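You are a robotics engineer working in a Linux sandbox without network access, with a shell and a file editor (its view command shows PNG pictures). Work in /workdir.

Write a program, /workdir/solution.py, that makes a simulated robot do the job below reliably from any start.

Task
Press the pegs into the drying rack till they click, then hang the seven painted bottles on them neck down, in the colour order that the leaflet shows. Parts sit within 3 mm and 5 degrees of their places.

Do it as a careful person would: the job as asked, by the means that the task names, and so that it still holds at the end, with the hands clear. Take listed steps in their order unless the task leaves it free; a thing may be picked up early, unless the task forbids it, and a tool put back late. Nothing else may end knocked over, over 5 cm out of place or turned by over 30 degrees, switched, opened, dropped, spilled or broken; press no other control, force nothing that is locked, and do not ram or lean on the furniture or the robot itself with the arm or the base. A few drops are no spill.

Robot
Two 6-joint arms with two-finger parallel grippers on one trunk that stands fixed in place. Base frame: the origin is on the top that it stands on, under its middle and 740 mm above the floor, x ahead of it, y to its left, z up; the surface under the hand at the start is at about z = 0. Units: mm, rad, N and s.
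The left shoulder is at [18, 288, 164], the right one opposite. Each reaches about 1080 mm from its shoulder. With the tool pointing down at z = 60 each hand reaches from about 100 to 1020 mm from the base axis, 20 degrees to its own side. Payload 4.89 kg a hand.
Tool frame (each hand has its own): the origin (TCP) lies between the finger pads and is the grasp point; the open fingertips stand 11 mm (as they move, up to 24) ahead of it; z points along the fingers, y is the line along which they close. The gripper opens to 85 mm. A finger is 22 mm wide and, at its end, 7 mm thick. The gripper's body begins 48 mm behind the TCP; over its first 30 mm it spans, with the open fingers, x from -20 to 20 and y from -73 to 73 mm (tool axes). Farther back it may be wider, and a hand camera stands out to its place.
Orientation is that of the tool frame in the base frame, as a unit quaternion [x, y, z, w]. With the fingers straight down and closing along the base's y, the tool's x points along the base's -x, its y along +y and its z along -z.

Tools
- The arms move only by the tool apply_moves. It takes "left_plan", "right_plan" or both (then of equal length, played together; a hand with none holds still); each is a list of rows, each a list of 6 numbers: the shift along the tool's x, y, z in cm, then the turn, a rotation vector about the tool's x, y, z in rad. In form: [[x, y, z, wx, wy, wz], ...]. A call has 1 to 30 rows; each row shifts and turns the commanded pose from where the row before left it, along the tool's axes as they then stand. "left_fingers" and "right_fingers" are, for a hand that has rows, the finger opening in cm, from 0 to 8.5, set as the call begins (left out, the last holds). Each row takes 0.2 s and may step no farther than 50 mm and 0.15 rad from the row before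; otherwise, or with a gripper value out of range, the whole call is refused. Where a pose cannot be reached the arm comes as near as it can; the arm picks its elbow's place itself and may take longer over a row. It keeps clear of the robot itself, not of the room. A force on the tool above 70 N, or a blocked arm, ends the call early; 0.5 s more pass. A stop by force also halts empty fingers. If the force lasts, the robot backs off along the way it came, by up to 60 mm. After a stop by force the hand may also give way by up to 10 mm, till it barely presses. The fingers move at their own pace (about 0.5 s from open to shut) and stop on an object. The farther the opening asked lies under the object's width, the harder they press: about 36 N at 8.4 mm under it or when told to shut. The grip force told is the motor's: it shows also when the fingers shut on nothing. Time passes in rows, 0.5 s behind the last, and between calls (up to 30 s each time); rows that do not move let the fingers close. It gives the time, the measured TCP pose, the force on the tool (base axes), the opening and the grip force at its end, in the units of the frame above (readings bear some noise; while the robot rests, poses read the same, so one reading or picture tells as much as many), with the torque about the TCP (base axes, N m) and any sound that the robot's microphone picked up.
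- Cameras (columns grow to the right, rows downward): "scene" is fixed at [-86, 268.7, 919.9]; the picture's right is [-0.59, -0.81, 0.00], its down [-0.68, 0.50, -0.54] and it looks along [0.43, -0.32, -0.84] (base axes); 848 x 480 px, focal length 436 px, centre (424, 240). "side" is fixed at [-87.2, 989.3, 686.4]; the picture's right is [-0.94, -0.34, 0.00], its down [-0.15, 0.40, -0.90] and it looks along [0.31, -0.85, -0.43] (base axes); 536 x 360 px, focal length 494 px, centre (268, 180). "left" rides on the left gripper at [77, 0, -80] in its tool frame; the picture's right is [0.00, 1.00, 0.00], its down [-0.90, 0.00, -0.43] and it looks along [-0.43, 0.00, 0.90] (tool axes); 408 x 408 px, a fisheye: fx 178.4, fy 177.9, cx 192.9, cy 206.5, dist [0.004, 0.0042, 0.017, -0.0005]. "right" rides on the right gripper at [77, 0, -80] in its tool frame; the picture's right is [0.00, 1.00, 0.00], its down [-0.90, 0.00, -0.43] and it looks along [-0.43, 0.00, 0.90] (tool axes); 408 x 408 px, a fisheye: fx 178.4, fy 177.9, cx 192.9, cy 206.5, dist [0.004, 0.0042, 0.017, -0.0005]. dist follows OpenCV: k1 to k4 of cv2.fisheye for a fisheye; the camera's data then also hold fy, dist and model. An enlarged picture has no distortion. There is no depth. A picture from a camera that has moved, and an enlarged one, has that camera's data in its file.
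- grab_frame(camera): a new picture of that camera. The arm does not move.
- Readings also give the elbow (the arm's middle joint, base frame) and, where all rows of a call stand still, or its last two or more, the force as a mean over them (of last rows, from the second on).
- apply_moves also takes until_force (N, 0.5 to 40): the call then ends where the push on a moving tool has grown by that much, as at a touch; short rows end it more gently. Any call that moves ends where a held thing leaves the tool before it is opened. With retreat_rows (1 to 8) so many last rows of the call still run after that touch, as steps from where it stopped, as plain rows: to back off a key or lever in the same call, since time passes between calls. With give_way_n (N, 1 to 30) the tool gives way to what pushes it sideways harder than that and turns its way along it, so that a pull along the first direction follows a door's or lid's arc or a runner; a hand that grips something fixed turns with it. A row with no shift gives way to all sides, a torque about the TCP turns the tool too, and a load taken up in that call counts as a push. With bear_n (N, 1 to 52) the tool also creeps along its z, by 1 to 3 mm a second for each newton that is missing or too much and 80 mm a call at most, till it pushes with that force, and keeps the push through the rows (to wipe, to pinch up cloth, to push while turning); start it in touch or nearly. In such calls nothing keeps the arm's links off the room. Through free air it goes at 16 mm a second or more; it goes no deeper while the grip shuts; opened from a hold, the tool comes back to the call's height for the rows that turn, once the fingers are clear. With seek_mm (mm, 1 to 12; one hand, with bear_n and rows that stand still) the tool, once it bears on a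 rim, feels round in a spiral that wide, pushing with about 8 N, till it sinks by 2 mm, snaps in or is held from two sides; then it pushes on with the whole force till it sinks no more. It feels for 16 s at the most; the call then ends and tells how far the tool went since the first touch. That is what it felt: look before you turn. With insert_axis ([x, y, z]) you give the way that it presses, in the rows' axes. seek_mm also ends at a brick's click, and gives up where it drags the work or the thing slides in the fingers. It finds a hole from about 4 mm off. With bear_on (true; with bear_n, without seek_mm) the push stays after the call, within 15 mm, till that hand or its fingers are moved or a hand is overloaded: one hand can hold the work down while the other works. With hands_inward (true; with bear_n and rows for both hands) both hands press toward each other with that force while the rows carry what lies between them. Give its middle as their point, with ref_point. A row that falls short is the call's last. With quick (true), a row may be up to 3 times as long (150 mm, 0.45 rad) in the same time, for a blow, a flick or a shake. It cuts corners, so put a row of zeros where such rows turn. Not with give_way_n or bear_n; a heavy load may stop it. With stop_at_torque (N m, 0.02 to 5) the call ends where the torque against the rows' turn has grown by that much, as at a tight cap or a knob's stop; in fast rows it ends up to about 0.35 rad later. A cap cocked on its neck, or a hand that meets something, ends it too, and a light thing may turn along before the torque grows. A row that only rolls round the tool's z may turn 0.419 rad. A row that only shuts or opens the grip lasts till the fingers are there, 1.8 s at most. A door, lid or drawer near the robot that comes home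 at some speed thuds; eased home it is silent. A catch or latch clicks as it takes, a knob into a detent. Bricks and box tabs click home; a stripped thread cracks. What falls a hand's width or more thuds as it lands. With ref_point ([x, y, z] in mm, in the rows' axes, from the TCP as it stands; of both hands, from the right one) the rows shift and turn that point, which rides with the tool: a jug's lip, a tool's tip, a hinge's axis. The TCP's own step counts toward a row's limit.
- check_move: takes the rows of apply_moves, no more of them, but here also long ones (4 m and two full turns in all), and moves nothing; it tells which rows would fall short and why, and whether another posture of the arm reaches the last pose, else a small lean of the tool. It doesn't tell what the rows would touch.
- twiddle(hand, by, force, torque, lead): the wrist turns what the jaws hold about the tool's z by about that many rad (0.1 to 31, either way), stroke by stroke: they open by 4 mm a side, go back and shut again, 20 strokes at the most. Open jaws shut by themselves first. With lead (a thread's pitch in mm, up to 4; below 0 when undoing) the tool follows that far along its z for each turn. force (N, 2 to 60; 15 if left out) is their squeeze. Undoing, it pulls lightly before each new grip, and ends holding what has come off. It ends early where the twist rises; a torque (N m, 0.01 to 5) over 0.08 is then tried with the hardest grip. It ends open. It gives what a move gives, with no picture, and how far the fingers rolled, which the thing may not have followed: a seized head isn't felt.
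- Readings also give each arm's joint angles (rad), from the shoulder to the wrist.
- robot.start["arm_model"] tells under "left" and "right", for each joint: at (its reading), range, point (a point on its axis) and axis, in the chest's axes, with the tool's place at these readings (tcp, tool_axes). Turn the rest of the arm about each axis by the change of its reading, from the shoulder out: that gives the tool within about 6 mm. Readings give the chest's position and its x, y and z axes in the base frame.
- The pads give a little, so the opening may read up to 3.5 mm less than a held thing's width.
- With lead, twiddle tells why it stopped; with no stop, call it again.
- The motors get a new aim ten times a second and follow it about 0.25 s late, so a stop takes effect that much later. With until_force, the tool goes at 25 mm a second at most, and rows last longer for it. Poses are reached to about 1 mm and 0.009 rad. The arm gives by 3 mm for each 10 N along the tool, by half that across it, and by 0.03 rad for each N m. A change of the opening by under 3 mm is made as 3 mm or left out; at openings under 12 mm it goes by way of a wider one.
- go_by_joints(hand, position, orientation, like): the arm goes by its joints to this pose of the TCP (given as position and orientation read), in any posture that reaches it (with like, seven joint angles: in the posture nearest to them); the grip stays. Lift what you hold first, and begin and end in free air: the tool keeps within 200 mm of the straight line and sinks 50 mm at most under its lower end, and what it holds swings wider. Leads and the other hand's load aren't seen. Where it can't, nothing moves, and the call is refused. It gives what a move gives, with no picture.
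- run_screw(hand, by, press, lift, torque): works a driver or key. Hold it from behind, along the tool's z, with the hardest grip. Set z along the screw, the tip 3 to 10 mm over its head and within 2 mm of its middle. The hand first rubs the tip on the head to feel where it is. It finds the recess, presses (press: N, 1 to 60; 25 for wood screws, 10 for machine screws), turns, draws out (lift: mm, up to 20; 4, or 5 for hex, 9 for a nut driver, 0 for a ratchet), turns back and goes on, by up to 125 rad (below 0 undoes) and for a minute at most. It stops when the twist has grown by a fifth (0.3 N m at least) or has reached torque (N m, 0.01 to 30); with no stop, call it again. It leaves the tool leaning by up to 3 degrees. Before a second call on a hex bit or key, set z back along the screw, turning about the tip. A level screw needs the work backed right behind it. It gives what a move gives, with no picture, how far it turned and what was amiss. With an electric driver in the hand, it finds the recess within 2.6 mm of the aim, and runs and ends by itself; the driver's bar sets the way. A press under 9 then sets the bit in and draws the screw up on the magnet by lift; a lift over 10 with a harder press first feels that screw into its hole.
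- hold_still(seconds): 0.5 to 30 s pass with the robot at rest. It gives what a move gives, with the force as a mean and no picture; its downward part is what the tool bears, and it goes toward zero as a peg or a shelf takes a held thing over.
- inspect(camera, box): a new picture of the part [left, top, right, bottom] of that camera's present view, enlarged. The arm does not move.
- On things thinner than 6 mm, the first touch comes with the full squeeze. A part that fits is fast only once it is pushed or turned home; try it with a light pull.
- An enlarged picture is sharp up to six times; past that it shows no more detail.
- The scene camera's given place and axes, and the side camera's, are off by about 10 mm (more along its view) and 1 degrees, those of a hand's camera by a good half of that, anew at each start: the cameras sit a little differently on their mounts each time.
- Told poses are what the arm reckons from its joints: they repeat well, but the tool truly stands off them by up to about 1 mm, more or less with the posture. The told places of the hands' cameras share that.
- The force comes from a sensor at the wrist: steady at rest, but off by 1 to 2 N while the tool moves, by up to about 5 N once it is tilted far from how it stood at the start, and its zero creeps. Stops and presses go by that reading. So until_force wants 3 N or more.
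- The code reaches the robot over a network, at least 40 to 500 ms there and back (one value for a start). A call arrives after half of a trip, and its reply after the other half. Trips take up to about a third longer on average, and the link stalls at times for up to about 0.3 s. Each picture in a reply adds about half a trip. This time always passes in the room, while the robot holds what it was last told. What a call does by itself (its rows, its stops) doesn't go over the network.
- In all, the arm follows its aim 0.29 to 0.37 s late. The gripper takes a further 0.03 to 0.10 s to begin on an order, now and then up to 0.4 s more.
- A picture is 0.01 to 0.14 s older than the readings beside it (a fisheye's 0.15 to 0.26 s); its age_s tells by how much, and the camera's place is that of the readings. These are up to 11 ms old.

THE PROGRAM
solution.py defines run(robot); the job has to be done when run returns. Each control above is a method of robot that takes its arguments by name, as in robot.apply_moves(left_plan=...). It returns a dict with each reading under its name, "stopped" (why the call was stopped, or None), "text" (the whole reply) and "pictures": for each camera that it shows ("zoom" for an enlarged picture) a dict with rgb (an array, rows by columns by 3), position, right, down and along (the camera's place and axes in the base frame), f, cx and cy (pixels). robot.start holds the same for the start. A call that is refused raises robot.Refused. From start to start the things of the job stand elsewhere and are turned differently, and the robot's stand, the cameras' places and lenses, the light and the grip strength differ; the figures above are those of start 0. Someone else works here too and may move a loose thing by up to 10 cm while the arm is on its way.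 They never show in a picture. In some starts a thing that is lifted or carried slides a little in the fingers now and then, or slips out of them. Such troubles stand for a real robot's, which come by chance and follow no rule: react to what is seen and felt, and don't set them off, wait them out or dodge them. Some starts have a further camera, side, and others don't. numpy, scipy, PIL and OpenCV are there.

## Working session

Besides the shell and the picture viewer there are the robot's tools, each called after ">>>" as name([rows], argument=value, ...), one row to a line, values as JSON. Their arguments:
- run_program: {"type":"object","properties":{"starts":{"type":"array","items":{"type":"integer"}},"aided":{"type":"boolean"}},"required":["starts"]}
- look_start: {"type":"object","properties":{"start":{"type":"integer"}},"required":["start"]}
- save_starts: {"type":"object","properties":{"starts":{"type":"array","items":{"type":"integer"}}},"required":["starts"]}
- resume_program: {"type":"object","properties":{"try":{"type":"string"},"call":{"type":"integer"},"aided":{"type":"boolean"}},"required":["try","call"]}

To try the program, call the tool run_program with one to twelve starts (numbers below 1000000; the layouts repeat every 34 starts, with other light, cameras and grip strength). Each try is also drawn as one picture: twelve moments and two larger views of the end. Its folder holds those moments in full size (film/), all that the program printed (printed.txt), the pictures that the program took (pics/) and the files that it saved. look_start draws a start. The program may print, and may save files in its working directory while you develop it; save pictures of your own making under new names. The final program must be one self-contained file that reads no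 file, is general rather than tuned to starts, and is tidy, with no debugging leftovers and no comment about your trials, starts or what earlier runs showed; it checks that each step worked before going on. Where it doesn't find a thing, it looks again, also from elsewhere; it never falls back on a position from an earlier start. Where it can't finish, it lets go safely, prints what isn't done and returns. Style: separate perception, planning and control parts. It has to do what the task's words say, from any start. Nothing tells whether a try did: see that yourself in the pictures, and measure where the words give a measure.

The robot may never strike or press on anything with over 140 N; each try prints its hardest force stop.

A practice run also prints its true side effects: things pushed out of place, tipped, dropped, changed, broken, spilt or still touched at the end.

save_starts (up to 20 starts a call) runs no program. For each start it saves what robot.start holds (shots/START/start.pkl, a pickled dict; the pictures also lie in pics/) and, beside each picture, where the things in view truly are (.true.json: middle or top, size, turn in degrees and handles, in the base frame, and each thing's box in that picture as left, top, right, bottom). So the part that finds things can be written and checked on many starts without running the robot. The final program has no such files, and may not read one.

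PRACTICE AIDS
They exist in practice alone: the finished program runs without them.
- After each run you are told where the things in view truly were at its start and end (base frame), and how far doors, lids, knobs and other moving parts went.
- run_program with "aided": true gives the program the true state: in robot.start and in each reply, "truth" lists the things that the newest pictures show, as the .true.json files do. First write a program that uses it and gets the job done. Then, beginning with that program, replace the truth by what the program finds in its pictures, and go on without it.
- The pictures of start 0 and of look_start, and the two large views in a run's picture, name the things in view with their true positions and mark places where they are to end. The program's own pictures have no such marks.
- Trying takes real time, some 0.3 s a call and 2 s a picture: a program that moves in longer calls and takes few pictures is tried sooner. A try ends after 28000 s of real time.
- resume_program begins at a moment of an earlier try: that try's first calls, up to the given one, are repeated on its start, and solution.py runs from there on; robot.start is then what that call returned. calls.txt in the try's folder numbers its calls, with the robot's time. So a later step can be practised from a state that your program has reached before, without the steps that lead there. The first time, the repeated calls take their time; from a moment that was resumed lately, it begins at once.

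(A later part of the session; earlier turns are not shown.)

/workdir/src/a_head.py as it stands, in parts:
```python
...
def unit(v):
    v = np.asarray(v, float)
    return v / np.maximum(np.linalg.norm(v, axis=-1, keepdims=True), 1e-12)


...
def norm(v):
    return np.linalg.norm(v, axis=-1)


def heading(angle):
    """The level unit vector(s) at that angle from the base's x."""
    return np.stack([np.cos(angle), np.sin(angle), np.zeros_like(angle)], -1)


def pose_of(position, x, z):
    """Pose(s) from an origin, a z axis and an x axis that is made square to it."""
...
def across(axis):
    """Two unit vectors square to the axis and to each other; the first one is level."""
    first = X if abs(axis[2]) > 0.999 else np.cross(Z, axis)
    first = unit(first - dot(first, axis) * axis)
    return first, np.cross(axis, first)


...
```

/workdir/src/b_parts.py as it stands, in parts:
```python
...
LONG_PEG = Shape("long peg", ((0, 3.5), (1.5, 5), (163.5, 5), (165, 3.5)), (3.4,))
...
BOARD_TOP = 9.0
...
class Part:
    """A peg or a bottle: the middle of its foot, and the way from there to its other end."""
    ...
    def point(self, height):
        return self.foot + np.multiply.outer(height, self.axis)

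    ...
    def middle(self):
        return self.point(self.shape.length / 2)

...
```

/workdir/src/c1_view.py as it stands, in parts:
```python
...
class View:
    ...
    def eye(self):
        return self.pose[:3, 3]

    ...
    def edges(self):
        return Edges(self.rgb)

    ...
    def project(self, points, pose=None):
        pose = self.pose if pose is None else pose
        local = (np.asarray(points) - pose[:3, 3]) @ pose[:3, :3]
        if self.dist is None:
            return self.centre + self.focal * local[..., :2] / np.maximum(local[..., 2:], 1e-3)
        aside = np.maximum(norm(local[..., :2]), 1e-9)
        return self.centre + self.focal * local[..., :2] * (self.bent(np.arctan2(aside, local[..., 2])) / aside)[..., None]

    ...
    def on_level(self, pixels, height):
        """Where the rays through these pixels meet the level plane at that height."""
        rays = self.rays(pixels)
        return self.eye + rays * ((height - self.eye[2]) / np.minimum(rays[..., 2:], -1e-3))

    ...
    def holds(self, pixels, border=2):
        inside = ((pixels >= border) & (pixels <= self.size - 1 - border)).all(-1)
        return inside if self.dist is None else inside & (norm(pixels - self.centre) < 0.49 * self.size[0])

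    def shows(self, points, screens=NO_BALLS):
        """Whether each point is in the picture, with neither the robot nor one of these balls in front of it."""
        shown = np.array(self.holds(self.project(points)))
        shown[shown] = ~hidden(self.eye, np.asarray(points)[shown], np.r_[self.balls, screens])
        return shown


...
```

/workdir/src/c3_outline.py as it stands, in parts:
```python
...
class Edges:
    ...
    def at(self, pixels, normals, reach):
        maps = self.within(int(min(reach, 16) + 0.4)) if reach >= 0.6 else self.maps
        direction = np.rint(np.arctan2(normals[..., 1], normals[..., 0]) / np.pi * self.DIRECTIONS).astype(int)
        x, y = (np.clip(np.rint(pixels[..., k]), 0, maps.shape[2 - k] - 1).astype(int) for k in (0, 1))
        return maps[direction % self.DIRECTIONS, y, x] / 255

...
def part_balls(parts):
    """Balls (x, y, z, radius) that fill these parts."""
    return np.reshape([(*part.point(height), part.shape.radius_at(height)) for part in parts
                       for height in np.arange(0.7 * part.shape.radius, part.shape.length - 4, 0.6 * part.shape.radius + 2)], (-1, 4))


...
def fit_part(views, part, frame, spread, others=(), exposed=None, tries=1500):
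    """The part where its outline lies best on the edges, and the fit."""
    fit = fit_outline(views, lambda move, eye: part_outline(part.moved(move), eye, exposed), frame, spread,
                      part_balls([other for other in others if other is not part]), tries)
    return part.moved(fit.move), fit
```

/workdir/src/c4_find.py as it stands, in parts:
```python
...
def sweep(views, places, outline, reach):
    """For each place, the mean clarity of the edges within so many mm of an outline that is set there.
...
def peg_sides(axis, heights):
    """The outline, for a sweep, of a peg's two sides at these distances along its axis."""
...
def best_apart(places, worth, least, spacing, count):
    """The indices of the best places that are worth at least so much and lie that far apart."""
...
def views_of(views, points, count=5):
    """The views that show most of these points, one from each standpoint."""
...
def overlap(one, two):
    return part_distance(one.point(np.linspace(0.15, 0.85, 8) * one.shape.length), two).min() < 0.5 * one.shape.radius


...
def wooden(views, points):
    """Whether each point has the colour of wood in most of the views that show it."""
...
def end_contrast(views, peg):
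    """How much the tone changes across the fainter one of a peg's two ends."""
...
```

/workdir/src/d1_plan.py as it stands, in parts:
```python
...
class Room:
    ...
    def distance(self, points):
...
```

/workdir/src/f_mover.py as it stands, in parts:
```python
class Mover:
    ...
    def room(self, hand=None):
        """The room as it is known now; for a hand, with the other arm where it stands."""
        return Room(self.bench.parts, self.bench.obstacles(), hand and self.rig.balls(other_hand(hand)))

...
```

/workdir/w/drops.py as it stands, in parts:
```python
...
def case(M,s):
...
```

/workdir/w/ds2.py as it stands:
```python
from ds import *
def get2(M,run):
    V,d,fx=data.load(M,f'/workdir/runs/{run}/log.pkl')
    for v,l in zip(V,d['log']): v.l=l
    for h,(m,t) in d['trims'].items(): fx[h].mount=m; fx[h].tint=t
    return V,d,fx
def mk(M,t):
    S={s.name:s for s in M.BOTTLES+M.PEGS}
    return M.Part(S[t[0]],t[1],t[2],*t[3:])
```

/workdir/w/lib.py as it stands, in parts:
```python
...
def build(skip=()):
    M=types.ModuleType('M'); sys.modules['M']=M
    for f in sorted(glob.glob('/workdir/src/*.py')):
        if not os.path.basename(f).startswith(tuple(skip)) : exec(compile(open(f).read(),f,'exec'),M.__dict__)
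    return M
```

View /workdir/w/o.png

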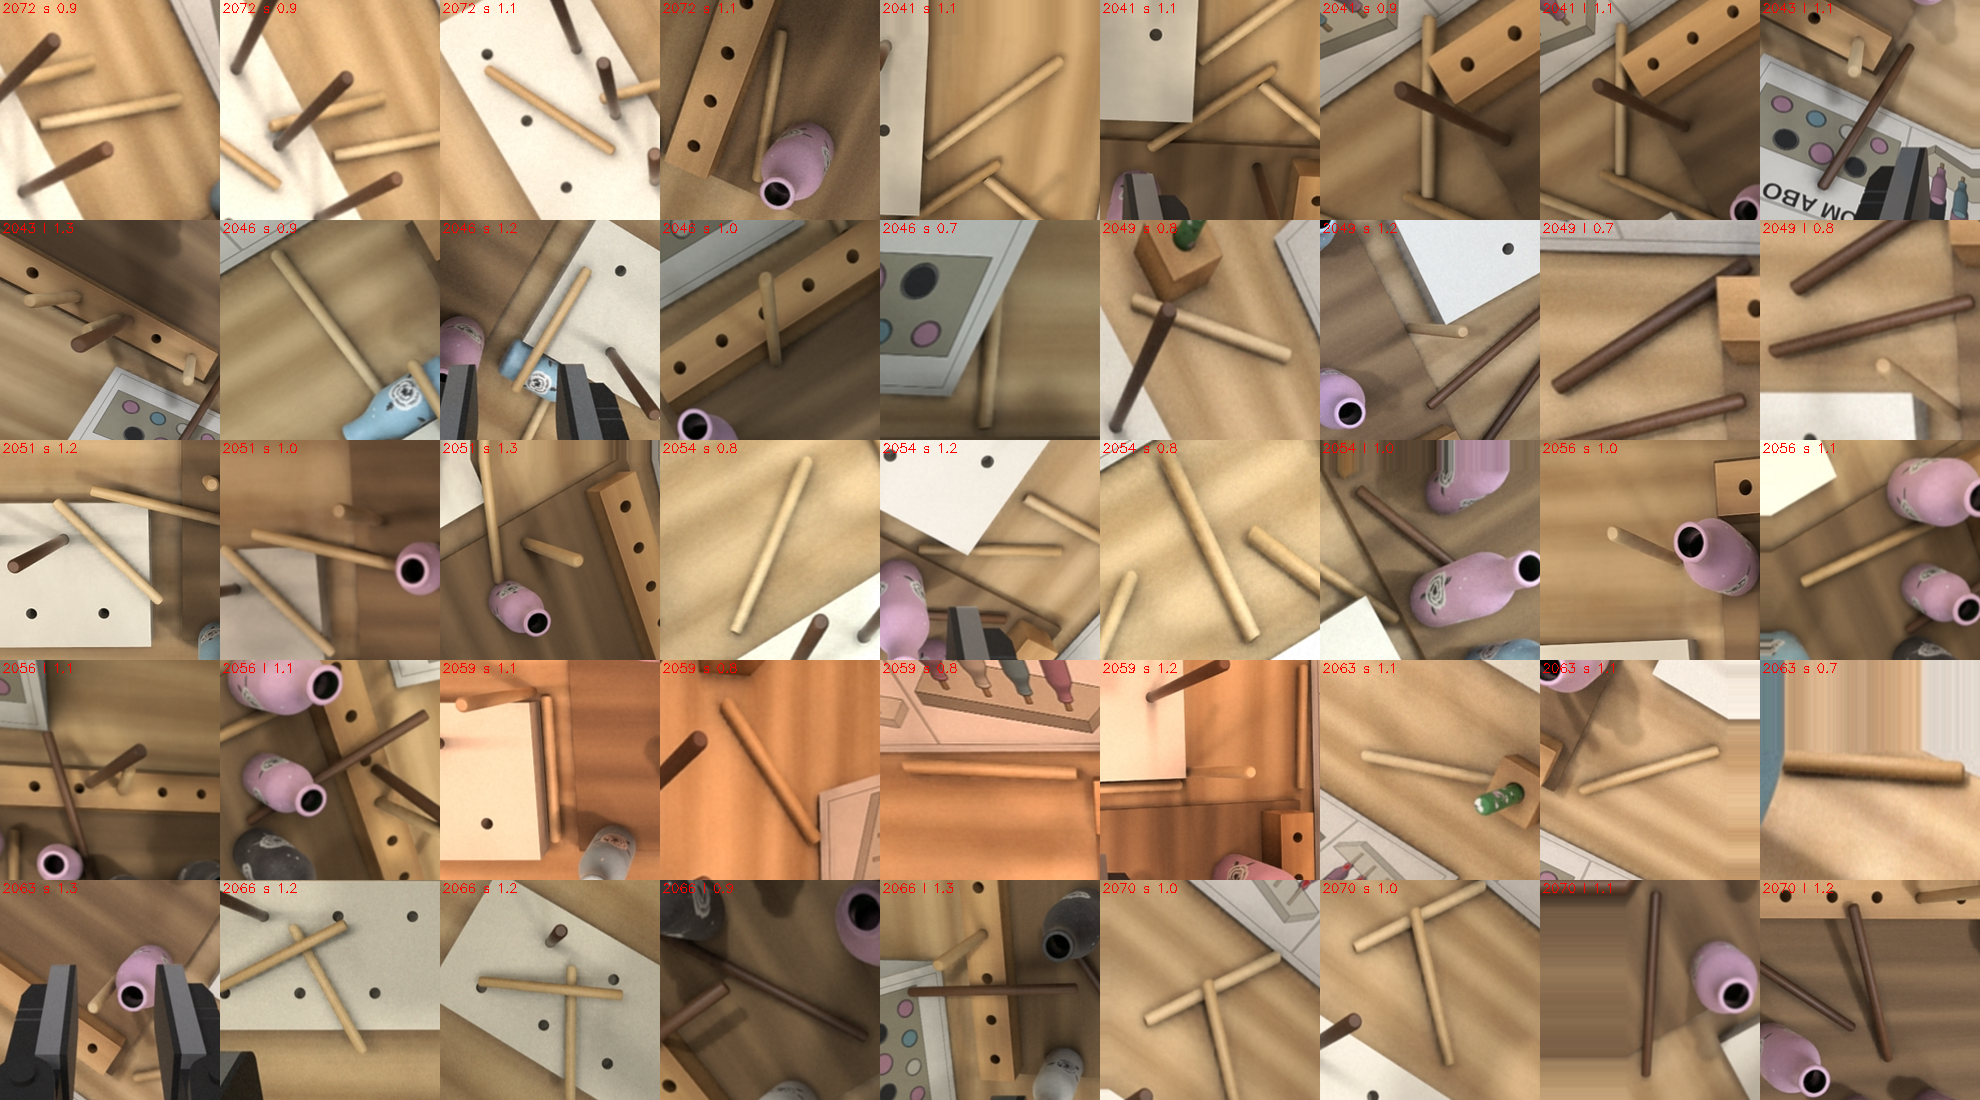

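```bash
cd /workdir/w; cat > q56.py <<'EOF'
from drops import *
import sys
M=build()
for s in map(int,sys.argv[1:]):
    c=case(M,s); print(s)
    for p in c['strays']:
        if p.middle[2]<0: continue
        out=[]
        for views in c['sets']:
            vs=M.views_of(views,p.point(np.linspace(0,p.shape.length,5)))
            if not vs: out.append('none'); continue
            q,f=M.fit_part(vs,p,M.pose_of(p.middle,p.axis,M.across(p.axis)[1]),[1.5,1,1,0,0.02,0.02],c['room'].parts+c['bottles'],tries=300)
            w=M.sweep(views,p.middle[None],M.peg_sides(p.axis,np.arange(-40,41,20)),2)[0]
            out.append(f'n{len(vs)} c{f.clarity:.2f}/{f.seen:.1f} w{w:.2f} e{M.end_contrast(vs,q):.2f} {"W" if M.wooden(views,p.middle[None])[0] else "-"} d{M.norm(q.middle-p.middle):.1f}')
        print('   ',p.shape.name[0],p.middle.round(),p.t['tilt'],' | '.join(out),flush=True)
EOF
export OMP_NUM_THREADS=1 OPENBLAS_NUM_THREADS=1; (python q56.py 2072 2041 2043 2046 2049 2051 > o1.txt 2>&1 & python q56.py 2054 2056 2059 2063 2066 2070 > o2.txt 2>&1; wait); cat o1.txt o2.txt
```

```text
2072
    s [430. 264.   5.] 90 n4 c0.70/3.9 w0.83 e0.14 W d1.6 | n2 c0.80/1.8 w0.81 e0.06 W d0.9 | n3 c0.75/2.5 w0.74 e0.08 W d1.5
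    s [374. 318.  25.] 72 n4 c0.14/2.7 w0.29 e0.28 W d0.7 | n2 c0.09/1.4 w0.11 e0.00 W d0.1 | n2 c0.11/1.9 w0.17 e0.17 W d0.3
    s [267. 346.  33.] 90 n2 c0.77/1.6 w0.79 e0.64 W d1.1 | n1 c0.89/1.0 w0.83 e0.43 W d0.7 | n2 c0.90/2.0 w0.85 e0.42 W d1.1
    s [405.  54.  14.] 90 n4 c0.63/2.7 w0.61 e0.41 - d0.5 | n3 c0.71/2.0 w0.65 e0.31 W d0.8 | n3 c0.72/2.8 w0.81 e0.37 W d0.5
2041
    s [407. 258.   5.] 90 n4 c0.72/3.3 w0.77 e0.06 W d1.2 | n2 c0.78/1.9 w0.85 e0.12 W d0.8 | n3 c0.80/2.5 w0.82 e0.08 W d0.8
    s [366. 170.  10.] 86 n3 c0.69/2.5 w0.53 e0.20 W d1.0 | n2 c0.76/1.8 w0.60 e0.07 W d0.5 | n3 c0.69/2.5 w0.59 e0.19 W d1.1
    s [462. 153.  11.] 85 n3 c0.52/2.7 w0.63 e0.33 W d0.8 | n2 c0.69/1.6 w0.65 e0.28 W d0.5 | n4 c0.55/3.0 w0.58 e0.37 W d0.6
    l [413. 114.  92.] 0 n3 c0.76/3.0 w0.85 e0.23 W d0.4 | n2 c0.74/2.0 w0.81 e0.13 W d0.5 | n3 c0.81/2.7 w0.83 e0.05 W d0.5
2043
    l [509. 239.  55.] 51 n2 c0.12/1.6 w0.18 e0.01 W d0.2 | n2 c0.16/1.9 w0.29 e0.28 W d0.1 | n2 c0.15/1.3 w0.14 e0.00 - d0.5
    l [455. 128. 127.] 0 n3 c0.77/2.5 w0.79 e0.15 W d1.6 | n2 c0.77/2.0 w0.75 e0.12 W d1.3 | n4 c0.72/1.9 w0.84 e0.05 W d1.2
2046
    s [458. 129.   5.] 90 n3 c0.71/2.5 w0.82 e0.46 W d1.6 | n2 c0.79/2.0 w0.85 e0.27 W d0.9 | n4 c0.73/3.3 w0.78 e0.23 W d1.7
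    s [325.  81.  40.] 84 n3 c0.26/3.0 w0.36 e0.55 W d0.6 | n2 c0.20/2.0 w0.29 e0.76 W d1.2 | n3 c0.42/2.2 w0.50 e0.52 W d0.7
    s [436. -76.  77.] 0 n2 c0.50/2.0 w0.64 e0.23 W d0.9 | n3 c0.56/3.0 w0.70 e0.15 W d0.6 | n3 c0.64/3.0 w0.68 e0.24 W d1.0
    s [ 565. -181.    5.] 90 n3 c0.57/2.3 w0.68 e0.13 W d0.5 | n3 c0.57/3.0 w0.68 e0.12 W d2.2 | n3 c0.49/3.0 w0.60 e0.24 W d1.2
2049
    s [435. 420.   5.] 90 n2 c0.69/1.9 w0.67 e0.12 W d1.4 | n2 c0.73/1.4 w0.80 e0.10 W d1.1 | n2 c0.75/2.0 w0.81 e0.14 W d1.4
    s [340. 140.  68.] 0 n3 c0.68/3.0 w0.76 e0.54 W d1.1 | n2 c0.69/2.0 w0.57 e0.09 W d1.1 | n2 c0.70/1.8 w0.58 e0.01 W d1.1
    l [468. 186.   5.] 90 n3 c0.75/3.0 w0.83 e0.28 W d1.4 | n2 c0.83/2.0 w0.86 e0.49 W d1.2 | n4 c0.83/2.9 w0.82 e0.33 W d1.5
    l [401. 200.  10.] 93 n4 c0.14/3.2 w0.18 e0.03 W d0.2 | n2 c0.12/2.0 w0.18 e0.02 W d0.2 | n4 c0.13/2.7 w0.25 e0.04 W d0.2
2051
    s [304. 102.  33.] 90 n3 c0.79/2.8 w0.83 e0.48 W d1.6 | n2 c0.87/2.0 w0.77 e0.80 W d2.3 | n4 c0.82/2.4 w0.80 e0.74 W d1.6
    s [346.  51.  30.] 104 n3 c0.22/3.0 w0.34 e0.05 W d0.2 | n4 c0.17/2.4 w0.21 e0.10 W d0.2 | n3 c0.17/3.0 w0.30 e0.11 W d0.1
    s [370.   9.  77.] 0 n4 c0.76/3.2 w0.80 e0.45 W d1.6 | n3 c0.66/2.7 w0.61 e0.02 W d1.4 | n3 c0.62/3.0 w0.55 e0.09 W d1.8
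2054
    s [ 413. -158.    5.] 90 n3 c0.76/3.0 w0.83 e0.20 W d0.3 | n3 c0.75/3.0 w0.85 e0.16 W d0.6 | n2 c0.72/1.9 w0.85 e0.20 W d0.0
    s [ 375. -328.    5.] 90 n3 c0.57/2.6 w0.66 e0.19 W d0.6 | n4 c0.57/3.2 w0.65 e0.20 W d0.3 | n2 c0.54/2.0 w0.68 e0.13 W d0.6
    s [ 440. -268.    5.] 90 n4 c0.63/2.9 w0.77 e0.56 W d1.3 | n4 c0.63/3.3 w0.76 e0.33 W d1.0 | n2 c0.69/2.0 w0.82 e0.47 W d0.6
    l [ 354. -415.   14.] 90 n2 c0.58/0.9 w0.36 e0.17 - d0.8 | n3 c0.64/2.3 w0.64 e0.33 W d0.8 | n3 c0.66/1.7 w0.54 e0.00 W d0.8
2056
    s [419.  77.  68.] 0 n3 c0.69/3.0 w0.73 e0.10 W d0.9 | n4 c0.66/2.0 w0.48 e0.05 W d0.8 | n3 c0.66/2.6 w0.67 e0.15 W d1.0
    s [353.  -8.  14.] 90 n4 c0.78/3.5 w0.84 e0.43 W d1.5 | n3 c0.81/2.1 w0.75 e0.00 W d0.5 | n3 c0.75/2.7 w0.84 e0.20 W d0.8
    l [ 462. -113.  125.] 14 n3 c0.35/2.2 w0.25 e0.02 W d0.5 | n3 c0.12/2.8 w0.17 e0.05 W d0.6 | n4 c0.15/3.0 w0.29 e0.14 W d0.2
    l [429. -76.  44.] 112 n3 c0.65/2.5 w0.57 e0.77 W d0.7 | n3 c0.60/2.6 w0.58 e0.55 W d1.0 | n4 c0.63/3.0 w0.61 e0.51 W d1.4
2059
    s [287. 157.   5.] 90 n3 c0.77/2.9 w0.88 e0.31 W d1.6 | n2 c0.84/1.7 w0.83 e0.32 W d0.9 | n3 c0.72/1.6 w0.64 e0.29 W d0.5
    s [466. 375.   5.] 90 n3 c0.65/2.6 w0.73 e0.13 W d1.5 | n2 c0.64/1.7 w0.71 e0.33 W d0.3 | n2 c0.66/2.0 w0.73 e0.10 W d0.8
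    s [496. 215.   5.] 90 n4 c0.64/3.3 w0.79 e0.34 W d1.1 | n2 c0.64/2.0 w0.80 e0.18 W d0.2 | n4 c0.54/2.7 w0.60 e0.19 W d2.3
    s [357. 171.  68.] 1 n3 c0.68/3.0 w0.70 e0.07 W d1.5 | n2 c0.75/2.0 w0.72 e0.25 W d1.2 | n3 c0.56/2.2 w0.54 e0.04 W d0.8
2063
    s [ 460. -113.    5.] 90 n3 c0.70/2.4 w0.69 e0.44 W d1.1 | n3 c0.75/3.0 w0.78 e0.53 W d1.5 | n4 c0.80/3.7 w0.86 e0.54 W d1.3
    s [ 430. -299.    5.] 90 n4 c0.59/2.3 w0.63 e0.15 W d0.4 | n4 c0.65/3.3 w0.82 e0.00 W d1.7 | n3 c0.69/3.0 w0.79 e0.29 W d0.7
    s [ -43. -266.    5.] 90 n1 c0.55/0.8 w0.42 e0.00 W d0.5 | none | none
    s [ 390. -416.   77.] 1 n2 c0.67/1.4 w0.34 e0.12 W d1.1 | n3 c0.67/2.4 w0.49 e0.16 W d1.5 | n3 c0.62/2.0 w0.45 e0.13 W d1.3
2066
    s [248. 123.  33.] 90 n3 c0.75/2.6 w0.81 e0.23 W d1.6 | n2 c0.77/2.0 w0.74 e0.18 W d2.0 | n4 c0.72/3.0 w0.78 e0.13 W d1.3
    s [277. 165.  40.] 97 n3 c0.73/2.6 w0.63 e0.51 W d2.1 | n2 c0.61/2.0 w0.48 e0.64 W d2.3 | n3 c0.60/2.1 w0.55 e0.39 W d1.4
    l [ 356. -164.   14.] 90 n3 c0.55/2.7 w0.70 e0.74 W d0.4 | n3 c0.59/2.5 w0.64 e0.64 W d1.8 | n4 c0.60/3.0 w0.66 e0.53 W d1.4
    l [ 456. -173.   49.] 90 n3 c0.70/3.0 w0.75 e0.73 W d1.1 | n3 c0.69/3.0 w0.69 e0.81 W d0.9 | n4 c0.69/3.9 w0.73 e0.44 W d1.1
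2070
    s [427.  -1.   5.] 90 n4 c0.71/3.4 w0.77 e0.21 W d1.7 | n3 c0.67/2.4 w0.74 e0.20 W d0.9 | n3 c0.68/3.0 w0.78 e0.22 W d1.1
    s [379. -41.  10.] 86 n4 c0.56/3.9 w0.81 e0.30 W d0.6 | n3 c0.67/2.7 w0.78 e0.26 W d1.6 | n3 c0.60/3.0 w0.69 e0.24 W d0.9
    l [ 333. -258.   14.] 90 n3 c0.78/1.9 w0.79 e0.00 W d0.4 | n4 c0.75/2.8 w0.86 e0.78 W d1.7 | n3 c0.71/3.0 w0.85 e1.03 W d1.8
    l [ 328. -336.   33.] 104 n3 c0.14/2.5 w0.27 e0.10 W d1.2 | n3 c0.20/2.8 w0.29 e0.11 W d0.3 | n3 c0.21/2.9 w0.29 e0.09 W d1.0
```

```bash
cd /workdir/w; cat > rods.py <<'EOF'
def bars(view):
    """Where the view shows both sides of something as wide as a peg: pairs of pixels along each such bar."""
    scale = view.scale(view.on_level(view.centre, BOARD_TOP))
    pixels = np.stack(np.meshgrid(*[np.arange(0, size, 2.0) for size in view.size]), -1).reshape(-1, 2)
    ways, worth = heading(np.arange(24) * np.pi / 24)[:, :2], []
    for way in ways:
        normal, along = way[::-1] * [1, -1], pixels + scale * np.linspace(-21, 21, 6)[:, None, None] * way
        worth.append(np.min([view.edges.at(along + side * scale * LONG_PEG.radius * normal, normal, 1).mean(0) for side in (-1, 1)], 0))
    worth = np.array(worth)
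    return [(worth[:, i].max(), pixels[i] + np.outer((-15, 15), ways[worth[:, i].argmax()]))
            for i in best_apart(pixels, worth.max(0), 0.5, 35 * scale, 20)]


def side_clarity(views, middles, axes, spots, reach):
    """For pegs with these middles and axes, how clear the fainter side is at so many mm from the middle."""
    points = middles[:, None] + spots[:, None] * axes[:, None]
    total, weight = np.zeros((2,) + points.shape[:2])
    for view in views:
        aside, scale = LONG_PEG.radius * unit(np.cross(axes, view.eye - middles))[:, None], view.scale(middles.mean(0))
        ahead = (view.project(middles + axes) - view.project(middles))[:, None]
        pixels = view.project([points - aside, points + aside])
        counts = view.holds(pixels).all(0) * np.clip(4 * norm(ahead) / scale - 0.6, 0, 1)
        total += counts * view.edges.at(pixels, ahead[..., ::-1] * [1, -1], reach * scale).min(0)
        weight += counts
    return total / (weight + 0.3)


def peg_worth(views, shape, middles, axes, reach):
    """How clearly both sides of such pegs show, and how clearly they stop at the ends."""
    half = shape.length / 2
    beyond = half + np.array([6, 12, 18])
    clarity = side_clarity(views, middles, axes, np.r_[np.linspace(3 - half, half - 3, 14), beyond, -beyond], reach)
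    return clarity[:, :14].mean(1) - 0.4 * clarity[:, 14:].mean(1)


def peg_behind(bar, view, views, shape):
    """The peg of that shape, at any height and slope, that is seen as this bar in one view and suits the others best."""
    random, rays = np.random.default_rng(0), view.rays(bar)
    sight, along = unit(rays.sum(0)), unit(rays[1] - rays[0])
    count = 1500
    flat = np.arange(count) % 3 == 0
    heights = np.where(flat, random.uniform(4, 35, count), random.uniform(4, 150, count))
    level = np.arctan2(-along[2], sight[2] + 0 * heights) % np.pi
    slopes = np.where(flat, level, np.where(np.arange(count) % 3 == 1, random.uniform(0, np.pi, count), np.arctan2(sight[2], along[2])))
    axes = np.cos(slopes)[:, None] * along + np.sin(slopes)[:, None] * sight
    middles = view.eye + ((heights - view.eye[2]) / sight[2])[:, None] * sight
    views = views_of(views, middles[:40])
    middles = middles + random.uniform(-0.4, 0.4, (count, 1)) * shape.length * axes
    for reach in (3.5, 2.5, 1.8, 1.3, 1.0, 0.8):
        lowest = middles[:, 2] - np.abs(axes[:, 2]) * shape.length / 2
        worth = peg_worth(views, shape, middles, axes, reach) - 0.0007 * lowest - 0.05 * np.maximum(-lowest, 0)
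        best = np.argsort(-worth)[:25]
        found = worth[best[0]], Part(shape, middles[best[0]] - shape.length / 2 * axes[best[0]], axes[best[0]] * 1)
        middles, axes = np.repeat(middles[best], 12, 0), np.repeat(axes[best], 12, 0)
        scatter = random.normal(size=(4, len(axes), 3)) * reach * (np.arange(len(axes)) % 12 > 0)[:, None]
        middles = middles + 0.4 * scatter[0] + 3 * scatter[1, :, :1] * axes + 1.2 * scatter[1, :, 1:2] * sight
        axes = unit(axes + 0.008 * scatter[2] + 0.02 * scatter[3, :, :1] * sight)
    return found


def strays(views, earlier, shapes, known, log=None):
    found, screens = [], part_balls(known) + [0, 0, 0, 2]
    seeds = sorted([(worth, bar, view) for view in views for worth, bar in bars(view)], key=lambda seed: -seed[0])
    n = 0
    for worth, bar, view in seeds:
        spot = view.on_level(bar.mean(0), 0)[None]
        if view.shows(spot, np.r_[screens, part_balls([f[1] for f in found if f[0] > 0.35]) + [0, 0, 0, 2]])[0] and wooden([view], spot)[0]:
            n += 1
            found.append(max([peg_behind(bar, view, views, shape) for shape in shapes], key=lambda pair: pair[0]))
    out = []
    for worth, peg in sorted(found, key=lambda pair: -pair[0]):
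        if not any(overlap(peg, o[2]) for o in out):
            points = peg.point(np.linspace(0, peg.shape.length, 5))
            before = peg_worth(views_of(earlier, points), peg.shape, peg.middle[None], peg.axis[None], 2)[0]
            out.append((worth, before, peg))
    return out, len(seeds), n
EOF
cat > q57.py <<'EOF'
from drops import *
import sys
M=build(); exec(open('rods.py').read(),M.__dict__)
same=lambda a,b: a.shape is b.shape and M.norm(a.middle-b.middle)<9
for s in map(int,sys.argv[1:]):
    c=case(M,s); res=[]; t=time.time(); ns=[]
    for views in c['sets']:
        f,a,b=M.strays(views,c['before'],{p.shape for p in c['strays']},c['room'].parts); res.append(f); ns.append((a,b))
    print(s,round(time.time()-t),ns)
    for f in res: print('      ghosts',[(round(w,2),round(b,2),p.middle.round().astype(int).tolist()) for w,b,p in f if w-max(b,0)>0.22 and not any(same(p,q) for q in c['strays'])][:5])
    for p in c['strays']:
        print('   ',p.shape.name,p.middle.round(),'tilt',p.t['tilt'],[next((f'{w:.2f}/{b:.2f} {M.norm(q.middle-p.middle):.0f}' for w,b,q in f if same(p,q)),'-') for f in res],flush=True)
EOF
export OMP_NUM_THREADS=1 OPENBLAS_NUM_THREADS=1; (timeout 560 python q57.py 2072 2041 2043 > o1.txt 2>&1 & timeout 560 python q57.py 2054 2056 2059 > o2.txt 2>&1; wait); cat o1.txt o2.txt | sed 's/np.float64//g'
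```

```text
2072 33 [(471, 149), (468, 154), (474, 141)]
      ghosts [((0.71), (0.36), [548, 310, 34]), ((0.7), (0.0), [252, 581, 59]), ((0.7), (0.06), [512, 674, 14]), ((0.69), (0.03), [277, 349, 2]), ((0.63), (0.05), [252, 533, 65])]
      ghosts [((0.79), (0.41), [551, 306, 25]), ((0.76), (0.0), [733, 489, 34]), ((0.74), (0.05), [267, 351, 17]), ((0.74), (0.2), [278, 529, 54]), ((0.69), (0.32), [279, 574, 56])]
      ghosts [((0.77), (0.49), [552, 309, 18]), ((0.67), (0.22), [352, 213, 116]), ((0.58), (0.06), [382, 316, 22]), ((0.54), (0.21), [71, -659, 71]), ((0.48), (0.0), [335, 696, 51])]
    short peg [430. 264.   5.] tilt 90 ['0.70/0.08 2', '0.77/0.08 2', '0.76/0.08 2']
    short peg [374. 318.  25.] tilt 72 ['0.52/0.02 5', '-', '-']
    short peg [267. 346.  33.] tilt 90 ['-', '-', '0.81/0.04 6']
    short peg [405.  54.  14.] tilt 90 ['0.38/0.14 2', '0.49/0.10 2', '0.59/0.12 8']
2041 38 [(452, 118), (456, 109), (464, 128)]
      ghosts [((0.75), (0.09), [278, 592, 55]), ((0.74), (0.04), [278, 668, 70]), ((0.7), (0.06), [475, -10, 64]), ((0.66), (0.25), [427, -102, 65]), ((0.66), (0.0), [235, 813, 41])]
      ghosts [((0.59), (0.23), [429, 19, 66]), ((0.59), (0.29), [99, -601, 91]), ((0.57), (0.06), [413, 113, 108]), ((0.56), (0.02), [454, 158, 13]), ((0.49), (0.03), [586, -484, 103])]
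      ghosts [((0.53), (0.11), [73, -623, 103]), ((0.37), (0.12), [668, -341, 61]), ((0.35), (0.12), [647, -677, 4]), ((0.28), (0.0), [32, 225, 73]), ((0.28), (0.05), [164, -649, 162])]
    short peg [407. 258.   5.] tilt 90 ['0.68/0.03 7', '0.72/0.02 5', '0.73/0.03 7']
    short peg [366. 170.  10.] tilt 86 ['0.52/0.03 4', '0.62/0.02 4', '0.57/0.04 4']
    short peg [462. 153.  11.] tilt 85 ['0.56/0.01 4', '-', '0.40/0.00 1']
    long peg [413. 114.  92.] tilt 0 ['0.64/0.07 1', '-', '0.70/0.08 3']
2043 31 [(433, 143), (441, 151), (448, 146)]
      ghosts [((0.74), (0.09), [278, 677, 73]), ((0.72), (0.0), [278, 759, 70]), ((0.6), (0.0), [-69, 687, 49]), ((0.58), (0.1), [285, 634, 71]), ((0.58), (0.07), [539, 382, 9])]
      ghosts [((0.62), (0.29), [534, 387, 30]), ((0.55), (0.0), [264, 575, 67]), ((0.5), (0.27), [78, -526, 56]), ((0.46), (0.17), [593, 64, 91]), ((0.44), (0.19), [352, 361, 8])]
      ghosts [((0.65), (0.24), [276, 606, 52]), ((0.6), (0.08), [279, 618, 70]), ((0.55), (0.27), [272, 672, 58]), ((0.51), (0.0), [688, 582, 53]), ((0.39), (0.01), [451, 232, 79])]
    long peg [509. 239.  55.] tilt 51 ['0.58/0.03 1', '0.63/0.02 1', '0.45/0.00 5']
    long peg [455. 128. 127.] tilt 0 ['0.66/0.13 3', '0.62/0.10 2', '0.65/0.14 8']
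2054 49 [(454, 180), (479, 145), (480, 156)]
      ghosts [((0.78), (0.34), [545, -200, 26]), ((0.67), (0.01), [436, 605, 58]), ((0.61), (0.13), [409, -502, 97]), ((0.58), (0.01), [568, 73, 53]), ((0.58), (0.15), [261, -656, 62])]
      ghosts [((0.66), (0.0), [66, -1043, 75]), ((0.64), (0.05), [290, 339, 75]), ((0.56), (0.32), [567, 74, 51]), ((0.55), (0.01), [437, 512, 53]), ((0.55), (0.0), [695, -140, 52])]
      ghosts [((0.51), (0.1), [637, -910, 9]), ((0.46), (0.0), [654, -798, 80]), ((0.46), (0.11), [475, -457, 72]), ((0.45), (0.04), [367, -408, 19]), ((0.43), (0.0), [-38, 229, 53])]
    short peg [ 413. -158.    5.] tilt 90 ['0.75/0.10 2', '0.66/0.11 3', '0.69/0.11 4']
    short peg [ 375. -328.    5.] tilt 90 ['0.43/0.06 5', '0.38/0.03 5', '0.44/0.05 7']
    short peg [ 440. -268.    5.] tilt 90 ['0.56/0.03 3', '0.47/0.03 4', '0.65/0.03 3']
    long peg [ 354. -415.   14.] tilt 90 ['-', '-', '-']
2056 41 [(447, 149), (442, 124), (440, 128)]
      ghosts [((0.76), (0.09), [546, 520, 2]), ((0.74), (0.0), [408, 770, 55]), ((0.68), (0.08), [398, 535, 9]), ((0.67), (0.0), [419, 768, 43]), ((0.65), (0.13), [231, 654, 104])]
      ghosts [((0.71), (0.2), [277, 484, 47]), ((0.68), (0.04), [287, 429, 61]), ((0.65), (-0.0), [694, 366, 43]), ((0.6), (0.2), [277, 572, 43]), ((0.56), (0.11), [719, -29, 7])]
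      ghosts [((0.69), (0.36), [277, 436, 69]), ((0.66), (0.1), [310, 704, 39]), ((0.59), (0.32), [237, 707, 35]), ((0.59), (-0.01), [344, -8, 17]), ((0.56), (0.05), [62, -548, 130])]
    short peg [419.  77.  68.] tilt 0 ['0.52/0.05 1', '-', '0.46/0.03 2']
    short peg [353.  -8.  14.] tilt 90 ['0.66/0.02 2', '0.58/0.01 2', '-']
    long peg [ 462. -113.  125.] tilt 14 ['0.59/0.03 1', '-', '-']
    long peg [429. -76.  44.] tilt 112 ['-', '-', '-']
2059 30 [(464, 149), (470, 151), (473, 144)]
      ghosts [((0.77), (0.16), [285, 157, 30]), ((0.72), (0.0), [391, 852, 49]), ((0.7), (0.0), [409, 836, 72]), ((0.66), (0.25), [270, 663, 51]), ((0.63), (0.38), [528, 196, 38])]
      ghosts [((0.66), (0.24), [530, 191, 25]), ((0.66), (0.15), [293, 157, 31]), ((0.57), (0.03), [273, 496, 56]), ((0.55), (0.01), [85, -605, 100]), ((0.5), (0.01), [574, 606, 34])]
      ghosts [((0.8), (0.42), [522, 183, 46]), ((0.71), (0.4), [283, 529, 62]), ((0.64), (0.24), [272, 667, 49]), ((0.62), (0.14), [573, 591, 40]), ((0.59), (0.21), [346, -176, 54])]
    short peg [287. 157.   5.] tilt 90 ['0.75/0.07 6', '0.69/0.06 3', '-']
    short peg [466. 375.   5.] tilt 90 ['0.55/0.10 3', '0.53/0.12 5', '0.45/0.13 3']
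    short peg [496. 215.   5.] tilt 90 ['0.57/0.05 3', '0.68/0.13 9', '0.52/0.07 3']
    short peg [357. 171.  68.] tilt 1 ['0.54/0.07 6', '-', '-']
```

```bash
cd /workdir/w; cat > rods.py <<'EOF'
def bars(view):
    """Where the view shows both sides of something as wide as a peg: the clarity and two rays along each such bar."""
    scale = view.scale(view.on_level(view.centre, BOARD_TOP))
    pixels = np.stack(np.meshgrid(*[np.arange(0, size, 2.0) for size in view.size]), -1).reshape(-1, 2)
    ways, worth = heading(np.arange(24) * np.pi / 24)[:, :2], []
    for way in ways:
        normal, along = way[::-1] * [1, -1], pixels + scale * np.linspace(-21, 21, 6)[:, None, None] * way
        worth.append(np.min([view.edges.at(along + side * scale * LONG_PEG.radius * normal, normal, 1).mean(0) for side in (-1, 1)], 0))
    worth = np.array(worth)
    return [(worth[:, i].max(), view.rays(pixels[i] + np.outer((-15, 15), ways[worth[:, i].argmax()])))
            for i in best_apart(pixels, worth.max(0), 0.5, 30 * scale, 30)]


def side_clarity(views, middles, axes, spots, reach):
    """For pegs with these middles and axes, how clear the fainter side is at so many mm from the middle."""
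    points = middles[:, None] + spots[:, None] * axes[:, None]
    total, weight = np.zeros((2,) + points.shape[:2])
    for view in views:
        aside, scale = LONG_PEG.radius * unit(np.cross(axes, view.eye - middles))[:, None], view.scale(middles.mean(0))
        ahead = (view.project(middles + axes) - view.project(middles))[:, None]
        pixels = view.project([points - aside, points + aside])
        counts = view.holds(pixels).all(0) * np.clip(4 * norm(ahead) / scale - 0.6, 0, 1)
        total += counts * view.edges.at(pixels, ahead[..., ::-1] * [1, -1], reach * scale).min(0)
        weight += counts
    return total / (weight + 0.3)


def lines_behind(eye, rays, count):
    """Points and axes of lines that the eye sees along these two rays: a third each level, upright and at any slope."""
    random, kind = np.random.default_rng(0), np.arange(count) % 3
    sight, along = unit(rays.sum(0)), unit(rays[1] - rays[0])
    heights = random.uniform(2, np.where(kind == 0, 55, 150))
    slopes = np.choose(kind, [np.arctan2(-along[2], sight[2]), np.arctan2(sight[2], along[2]), random.uniform(0, np.pi, count)])
    return eye + np.outer((heights - eye[2]) / sight[2], sight), np.outer(np.cos(slopes), along) + np.outer(np.sin(slopes), sight)


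def peg_along(views, shape, points, axes):
    """The peg of that shape, near one of these lines, whose sides show best and stop at its ends; and how well they do."""
    random, half, sight = np.random.default_rng(0), shape.length / 2, unit(np.ptp(points, axis=0) * np.sign(points[0] - points[1]))
    spots = np.r_[np.linspace(3 - half, half - 3, 14), np.outer((-1, 1), half + np.array([5, 10, 16])).ravel()]
    middles = points + random.uniform(-0.8, 0.8, (len(points), 1)) * half * axes
    for reach in (3.5, 2.5, 1.8, 1.3, 1.0, 0.8):
        clarity, lowest = side_clarity(views, middles, axes, spots, reach), middles[:, 2] - np.abs(axes[:, 2]) * half
        worth = clarity[:, :14].mean(1) - 0.4 * clarity[:, 14:].mean(1) - 0.0012 * lowest - 0.05 * np.maximum(-lowest, 0)
        best = np.argsort(-worth)[:25]
        peg = Part(shape, middles[best[0]] - half * axes[best[0]], axes[best[0]])
        scatter = random.normal(size=(4, 12, len(best), 3)) * reach * (np.arange(12) > 0)[:, None, None]
        middles = (middles[best] + 0.4 * scatter[0] + 3 * scatter[1, ..., :1] * axes[best] + 1.2 * scatter[1, ..., 1:2] * sight).reshape(-1, 3)
        axes = unit(axes[best] + 0.008 * scatter[2] + 0.02 * scatter[3, ..., :1] * sight).reshape(-1, 3)
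    return worth.max(), peg


def strays(views, earlier, shapes, room, log=None):
    found, screens = [], part_balls(room.parts) + [0, 0, 0, 2]
    seeds = sorted([(worth, rays, view) for view in views for worth, rays in bars(view)], key=lambda seed: -seed[0])
    n = 0
    for worth, rays, view in seeds:
        points, axes = lines_behind(view.eye, rays, 1500)
        spot = points[None, points[:, 2].argmin()]
        if view.shows(spot, screens)[0] and wooden([view], spot)[0]:
            olds = [side_clarity([v], points[:600], axes[:600], np.linspace(-21, 21, 6), 2).mean(1) * 1.3 for v in views_of(earlier, points[:40])]
            old = np.max(np.sort(olds + [np.zeros(600)] * 2, 0)[-2]) if len(olds) > 1 else np.max(olds, initial=0)
            if old > 0.62: continue
            n += 1
            w, peg = max([peg_along(views_of(views, points[:40]), shape, points, axes) for shape in shapes], key=lambda pair: pair[0])
            found.append((w, old, peg))
    out = []
    for worth, old, peg in sorted(found, key=lambda pair: -pair[0]):
        if not any(overlap(peg, o[2]) for o in out) and room.distance(peg.point(np.linspace(0.2, 0.8, 5) * peg.shape.length)).mean() > -3:
            out.append((worth, old, peg))
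    return out, len(seeds), n
EOF
cat > q57.py <<'EOF'
from drops import *
import sys
M=build(); exec(open('rods.py').read(),M.__dict__)
same=lambda a,b: a.shape is b.shape and M.norm(a.middle-b.middle)<12
for s in map(int,sys.argv[1:]):
    c=case(M,s); res=[]; t=time.time(); ns=[]
    for views in c['sets']:
        f,a,b=M.strays(views,c['before'],{p.shape for p in c['strays']},c['room']); res.append(f); ns.append((a,b))
    print(s,round(time.time()-t),ns)
    for f in res: print('      ghosts',[f'{w:.2f}/{b:.2f} {p.middle.round().astype(int).tolist()}' for w,b,p in f if w>0.35 and not any(same(p,q) for q in c['strays'])][:6])
    for p in c['strays']:
        print('   ',p.shape.name,p.middle.round(),'tilt',p.t['tilt'],[next((f'{w:.2f}/{b:.2f} {M.norm(q.middle-p.middle):.0f}' for w,b,q in f if same(p,q)),'-') for f in res],flush=True)
EOF
export OMP_NUM_THREADS=1 OPENBLAS_NUM_THREADS=1; (timeout 560 python q57.py 2072 2041 2043 > o1.txt 2>&1 & timeout 560 python q57.py 2054 2056 2059 > o2.txt 2>&1; wait); cat o1.txt o2.txt | tr -d "'"
```

```text
2072 45 [(648, 248), (672, 269), (675, 263)]
      ghosts [0.72/0.48 [543, 291, 34], 0.70/0.54 [511, 675, 14], 0.67/0.52 [500, 666, 27], 0.59/0.45 [50, -666, 63], 0.56/0.56 [565, 576, 59], 0.55/0.41 [359, 588, 66]]
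      ghosts [0.75/0.57 [531, 289, 57], 0.74/0.14 [272, 333, 52], 0.66/0.12 [270, 332, 65], 0.58/0.50 [80, -618, 60], 0.53/0.26 [111, 77, 72], 0.51/0.10 [344, 313, 69]]
      ghosts [0.68/0.19 [-7, -563, 57], 0.67/0.39 [353, 210, 86], 0.54/0.45 [57, -671, 52], 0.54/0.04 [5, -567, 84], 0.53/0.37 [51, -636, 80], 0.48/0.38 [337, 687, 16]]
    short peg [430. 264.   5.] tilt 90 [0.73/0.15 2, 0.78/0.35 2, 0.81/0.17 3]
    short peg [374. 318.  25.] tilt 72 [0.55/0.16 7, -, 0.60/0.13 1]
    short peg [267. 346.  33.] tilt 90 [0.66/0.15 6, -, 0.80/0.13 7]
    short peg [405.  54.  14.] tilt 90 [0.44/0.31 4, 0.58/0.34 1, 0.59/0.24 5]
2041 54 [(618, 214), (612, 192), (645, 214)]
      ghosts [0.71/0.28 [478, -10, 59], 0.69/0.45 [416, -128, 96], 0.67/0.00 [230, 830, 40], 0.65/0.00 [278, 839, 47], 0.63/0.00 [-65, 632, 54], 0.62/0.00 [310, 804, 54]]
      ghosts [0.67/0.07 [409, 264, 43], 0.50/0.45 [380, -194, 4], 0.47/0.58 [587, -484, 102], 0.46/0.61 [213, 53, 4], 0.45/0.32 [639, -424, 6], 0.41/0.30 [639, -176, 3]]
      ghosts [0.55/0.23 [30, -660, 41], 0.54/0.47 [34, -632, 35], 0.52/0.41 [82, -643, 95], 0.51/0.39 [61, -635, 82], 0.45/0.60 [218, 36, 26], 0.44/0.61 [213, 47, 5]]
    short peg [407. 258.   5.] tilt 90 [0.69/0.38 4, 0.72/0.13 3, 0.73/0.12 4]
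    short peg [366. 170.  10.] tilt 86 [0.56/0.11 3, 0.63/0.10 2, 0.57/0.10 2]
    short peg [462. 153.  11.] tilt 85 [0.63/0.27 2, 0.57/0.24 2, 0.42/0.27 2]
    long peg [413. 114.  92.] tilt 0 [0.62/0.38 2, 0.57/0.19 1, 0.69/0.30 2]
2043 44 [(577, 217), (574, 242), (615, 209)]
      ghosts [0.72/0.00 [286, 763, 65], 0.54/0.00 [520, 695, 79], 0.54/0.44 [407, -52, 116], 0.53/0.00 [-60, 689, 61], 0.52/0.00 [-26, 616, 76], 0.50/0.24 [478, 142, 80]]
      ghosts [0.48/0.60 [486, -657, 8], 0.45/0.46 [443, -464, 80], 0.45/0.54 [605, -12, 68], 0.44/0.47 [354, 350, 32], 0.43/0.33 [605, 64, 71], 0.42/0.49 [641, -225, 8]]
      ghosts [0.58/0.61 [293, 599, 62], 0.45/0.48 [368, -93, 1], 0.43/0.39 [486, -674, 4], 0.42/0.30 [451, 229, 86], 0.41/0.57 [474, 352, 89], 0.39/0.54 [495, 638, 75]]
    long peg [509. 239.  55.] tilt 51 [0.62/0.22 1, 0.66/0.10 4, 0.46/0.03 5]
    long peg [455. 128. 127.] tilt 0 [-, 0.58/0.59 1, 0.57/0.45 3]
2054 71 [(627, 280), (694, 292), (698, 290)]
      ghosts [0.53/0.39 [398, 132, 9], 0.50/0.33 [634, -662, 10], 0.50/0.61 [213, -511, 9], 0.50/0.61 [417, -588, 81], 0.49/0.50 [238, 297, 76], 0.48/0.56 [459, -858, 71]]
      ghosts [0.62/0.00 [62, -1050, 71], 0.59/0.60 [402, 232, 70], 0.48/0.43 [285, -695, 2], 0.46/0.00 [607, -995, 48], 0.46/0.40 [311, 300, 68], 0.45/0.60 [345, 222, 99]]
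      ghosts [0.55/0.52 [448, -599, 2], 0.53/0.46 [237, 303, 67], 0.50/0.00 [638, -913, 7], 0.48/0.53 [73, -157, 57], 0.47/0.35 [311, 304, 70], 0.47/0.00 [668, -816, 63]]
    short peg [ 413. -158.    5.] tilt 90 [0.75/0.44 2, 0.72/0.26 1, 0.69/0.27 4]
    short peg [ 375. -328.    5.] tilt 90 [0.45/0.27 4, 0.38/0.21 4, 0.43/0.20 2]
    short peg [ 440. -268.    5.] tilt 90 [0.58/0.35 5, 0.49/0.26 6, 0.68/0.30 4]
    long peg [ 354. -415.   14.] tilt 90 [-, -, -]
2056 61 [(608, 251), (609, 199), (603, 244)]
      ghosts [0.72/0.00 [403, 754, 68], 0.70/0.00 [413, 772, 40], 0.68/0.47 [398, 538, 8], 0.68/0.00 [530, 817, 82], 0.66/0.00 [271, 746, 45], 0.59/0.59 [231, 659, 94]]
      ghosts [0.69/0.54 [279, 474, 62], 0.69/0.00 [698, 367, 37], 0.54/0.43 [423, 317, 108], 0.52/0.06 [709, -18, 19], 0.51/0.51 [252, -799, 112], 0.47/0.38 [468, -118, 73]]
      ghosts [0.73/0.55 [275, 488, 51], 0.70/0.56 [282, 438, 62], 0.65/0.00 [310, 701, 44], 0.51/0.00 [592, -670, 73], 0.51/0.24 [488, -207, 3], 0.51/0.13 [7, -582, 70]]
    short peg [419.  77.  68.] tilt 0 [0.52/0.26 1, 0.47/0.27 4, 0.46/0.27 1]
    short peg [353.  -8.  14.] tilt 90 [0.66/0.27 3, 0.59/0.16 2, 0.63/0.19 2]
    long peg [ 462. -113.  125.] tilt 14 [0.58/0.22 1, 0.43/0.20 12, 0.57/0.29 3]
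    long peg [429. -76.  44.] tilt 112 [-, -, -]
2059 41 [(635, 234), (654, 222), (658, 226)]
      ghosts [0.77/0.29 [283, 158, 29], 0.72/0.00 [414, 855, 58], 0.71/0.00 [392, 860, 43], 0.62/0.34 [527, 186, 35], 0.60/0.39 [395, 622, 21], 0.60/0.52 [274, 668, 46]]
      ghosts [0.69/0.27 [286, 153, 45], 0.65/0.34 [528, 189, 30], 0.62/0.24 [499, 208, 26], 0.56/0.41 [49, -672, 58], 0.54/0.50 [492, 207, 21], 0.53/0.23 [457, 364, 31]]
      ghosts [0.76/0.51 [519, 177, 48], 0.71/0.18 [290, 152, 76], 0.61/0.52 [42, -630, 39], 0.59/0.61 [351, -178, 49], 0.58/0.16 [325, 137, 70], 0.54/0.51 [74, -629, 93]]
    short peg [287. 157.   5.] tilt 90 [0.77/0.25 3, 0.69/0.29 4, 0.70/0.26 2]
    short peg [466. 375.   5.] tilt 90 [0.55/0.32 2, 0.51/0.21 5, 0.46/0.53 4]
    short peg [496. 215.   5.] tilt 90 [0.57/0.47 3, 0.68/0.27 9, 0.41/0.27 7]
    short peg [357. 171.  68.] tilt 1 [0.53/0.49 6, -, -]
```

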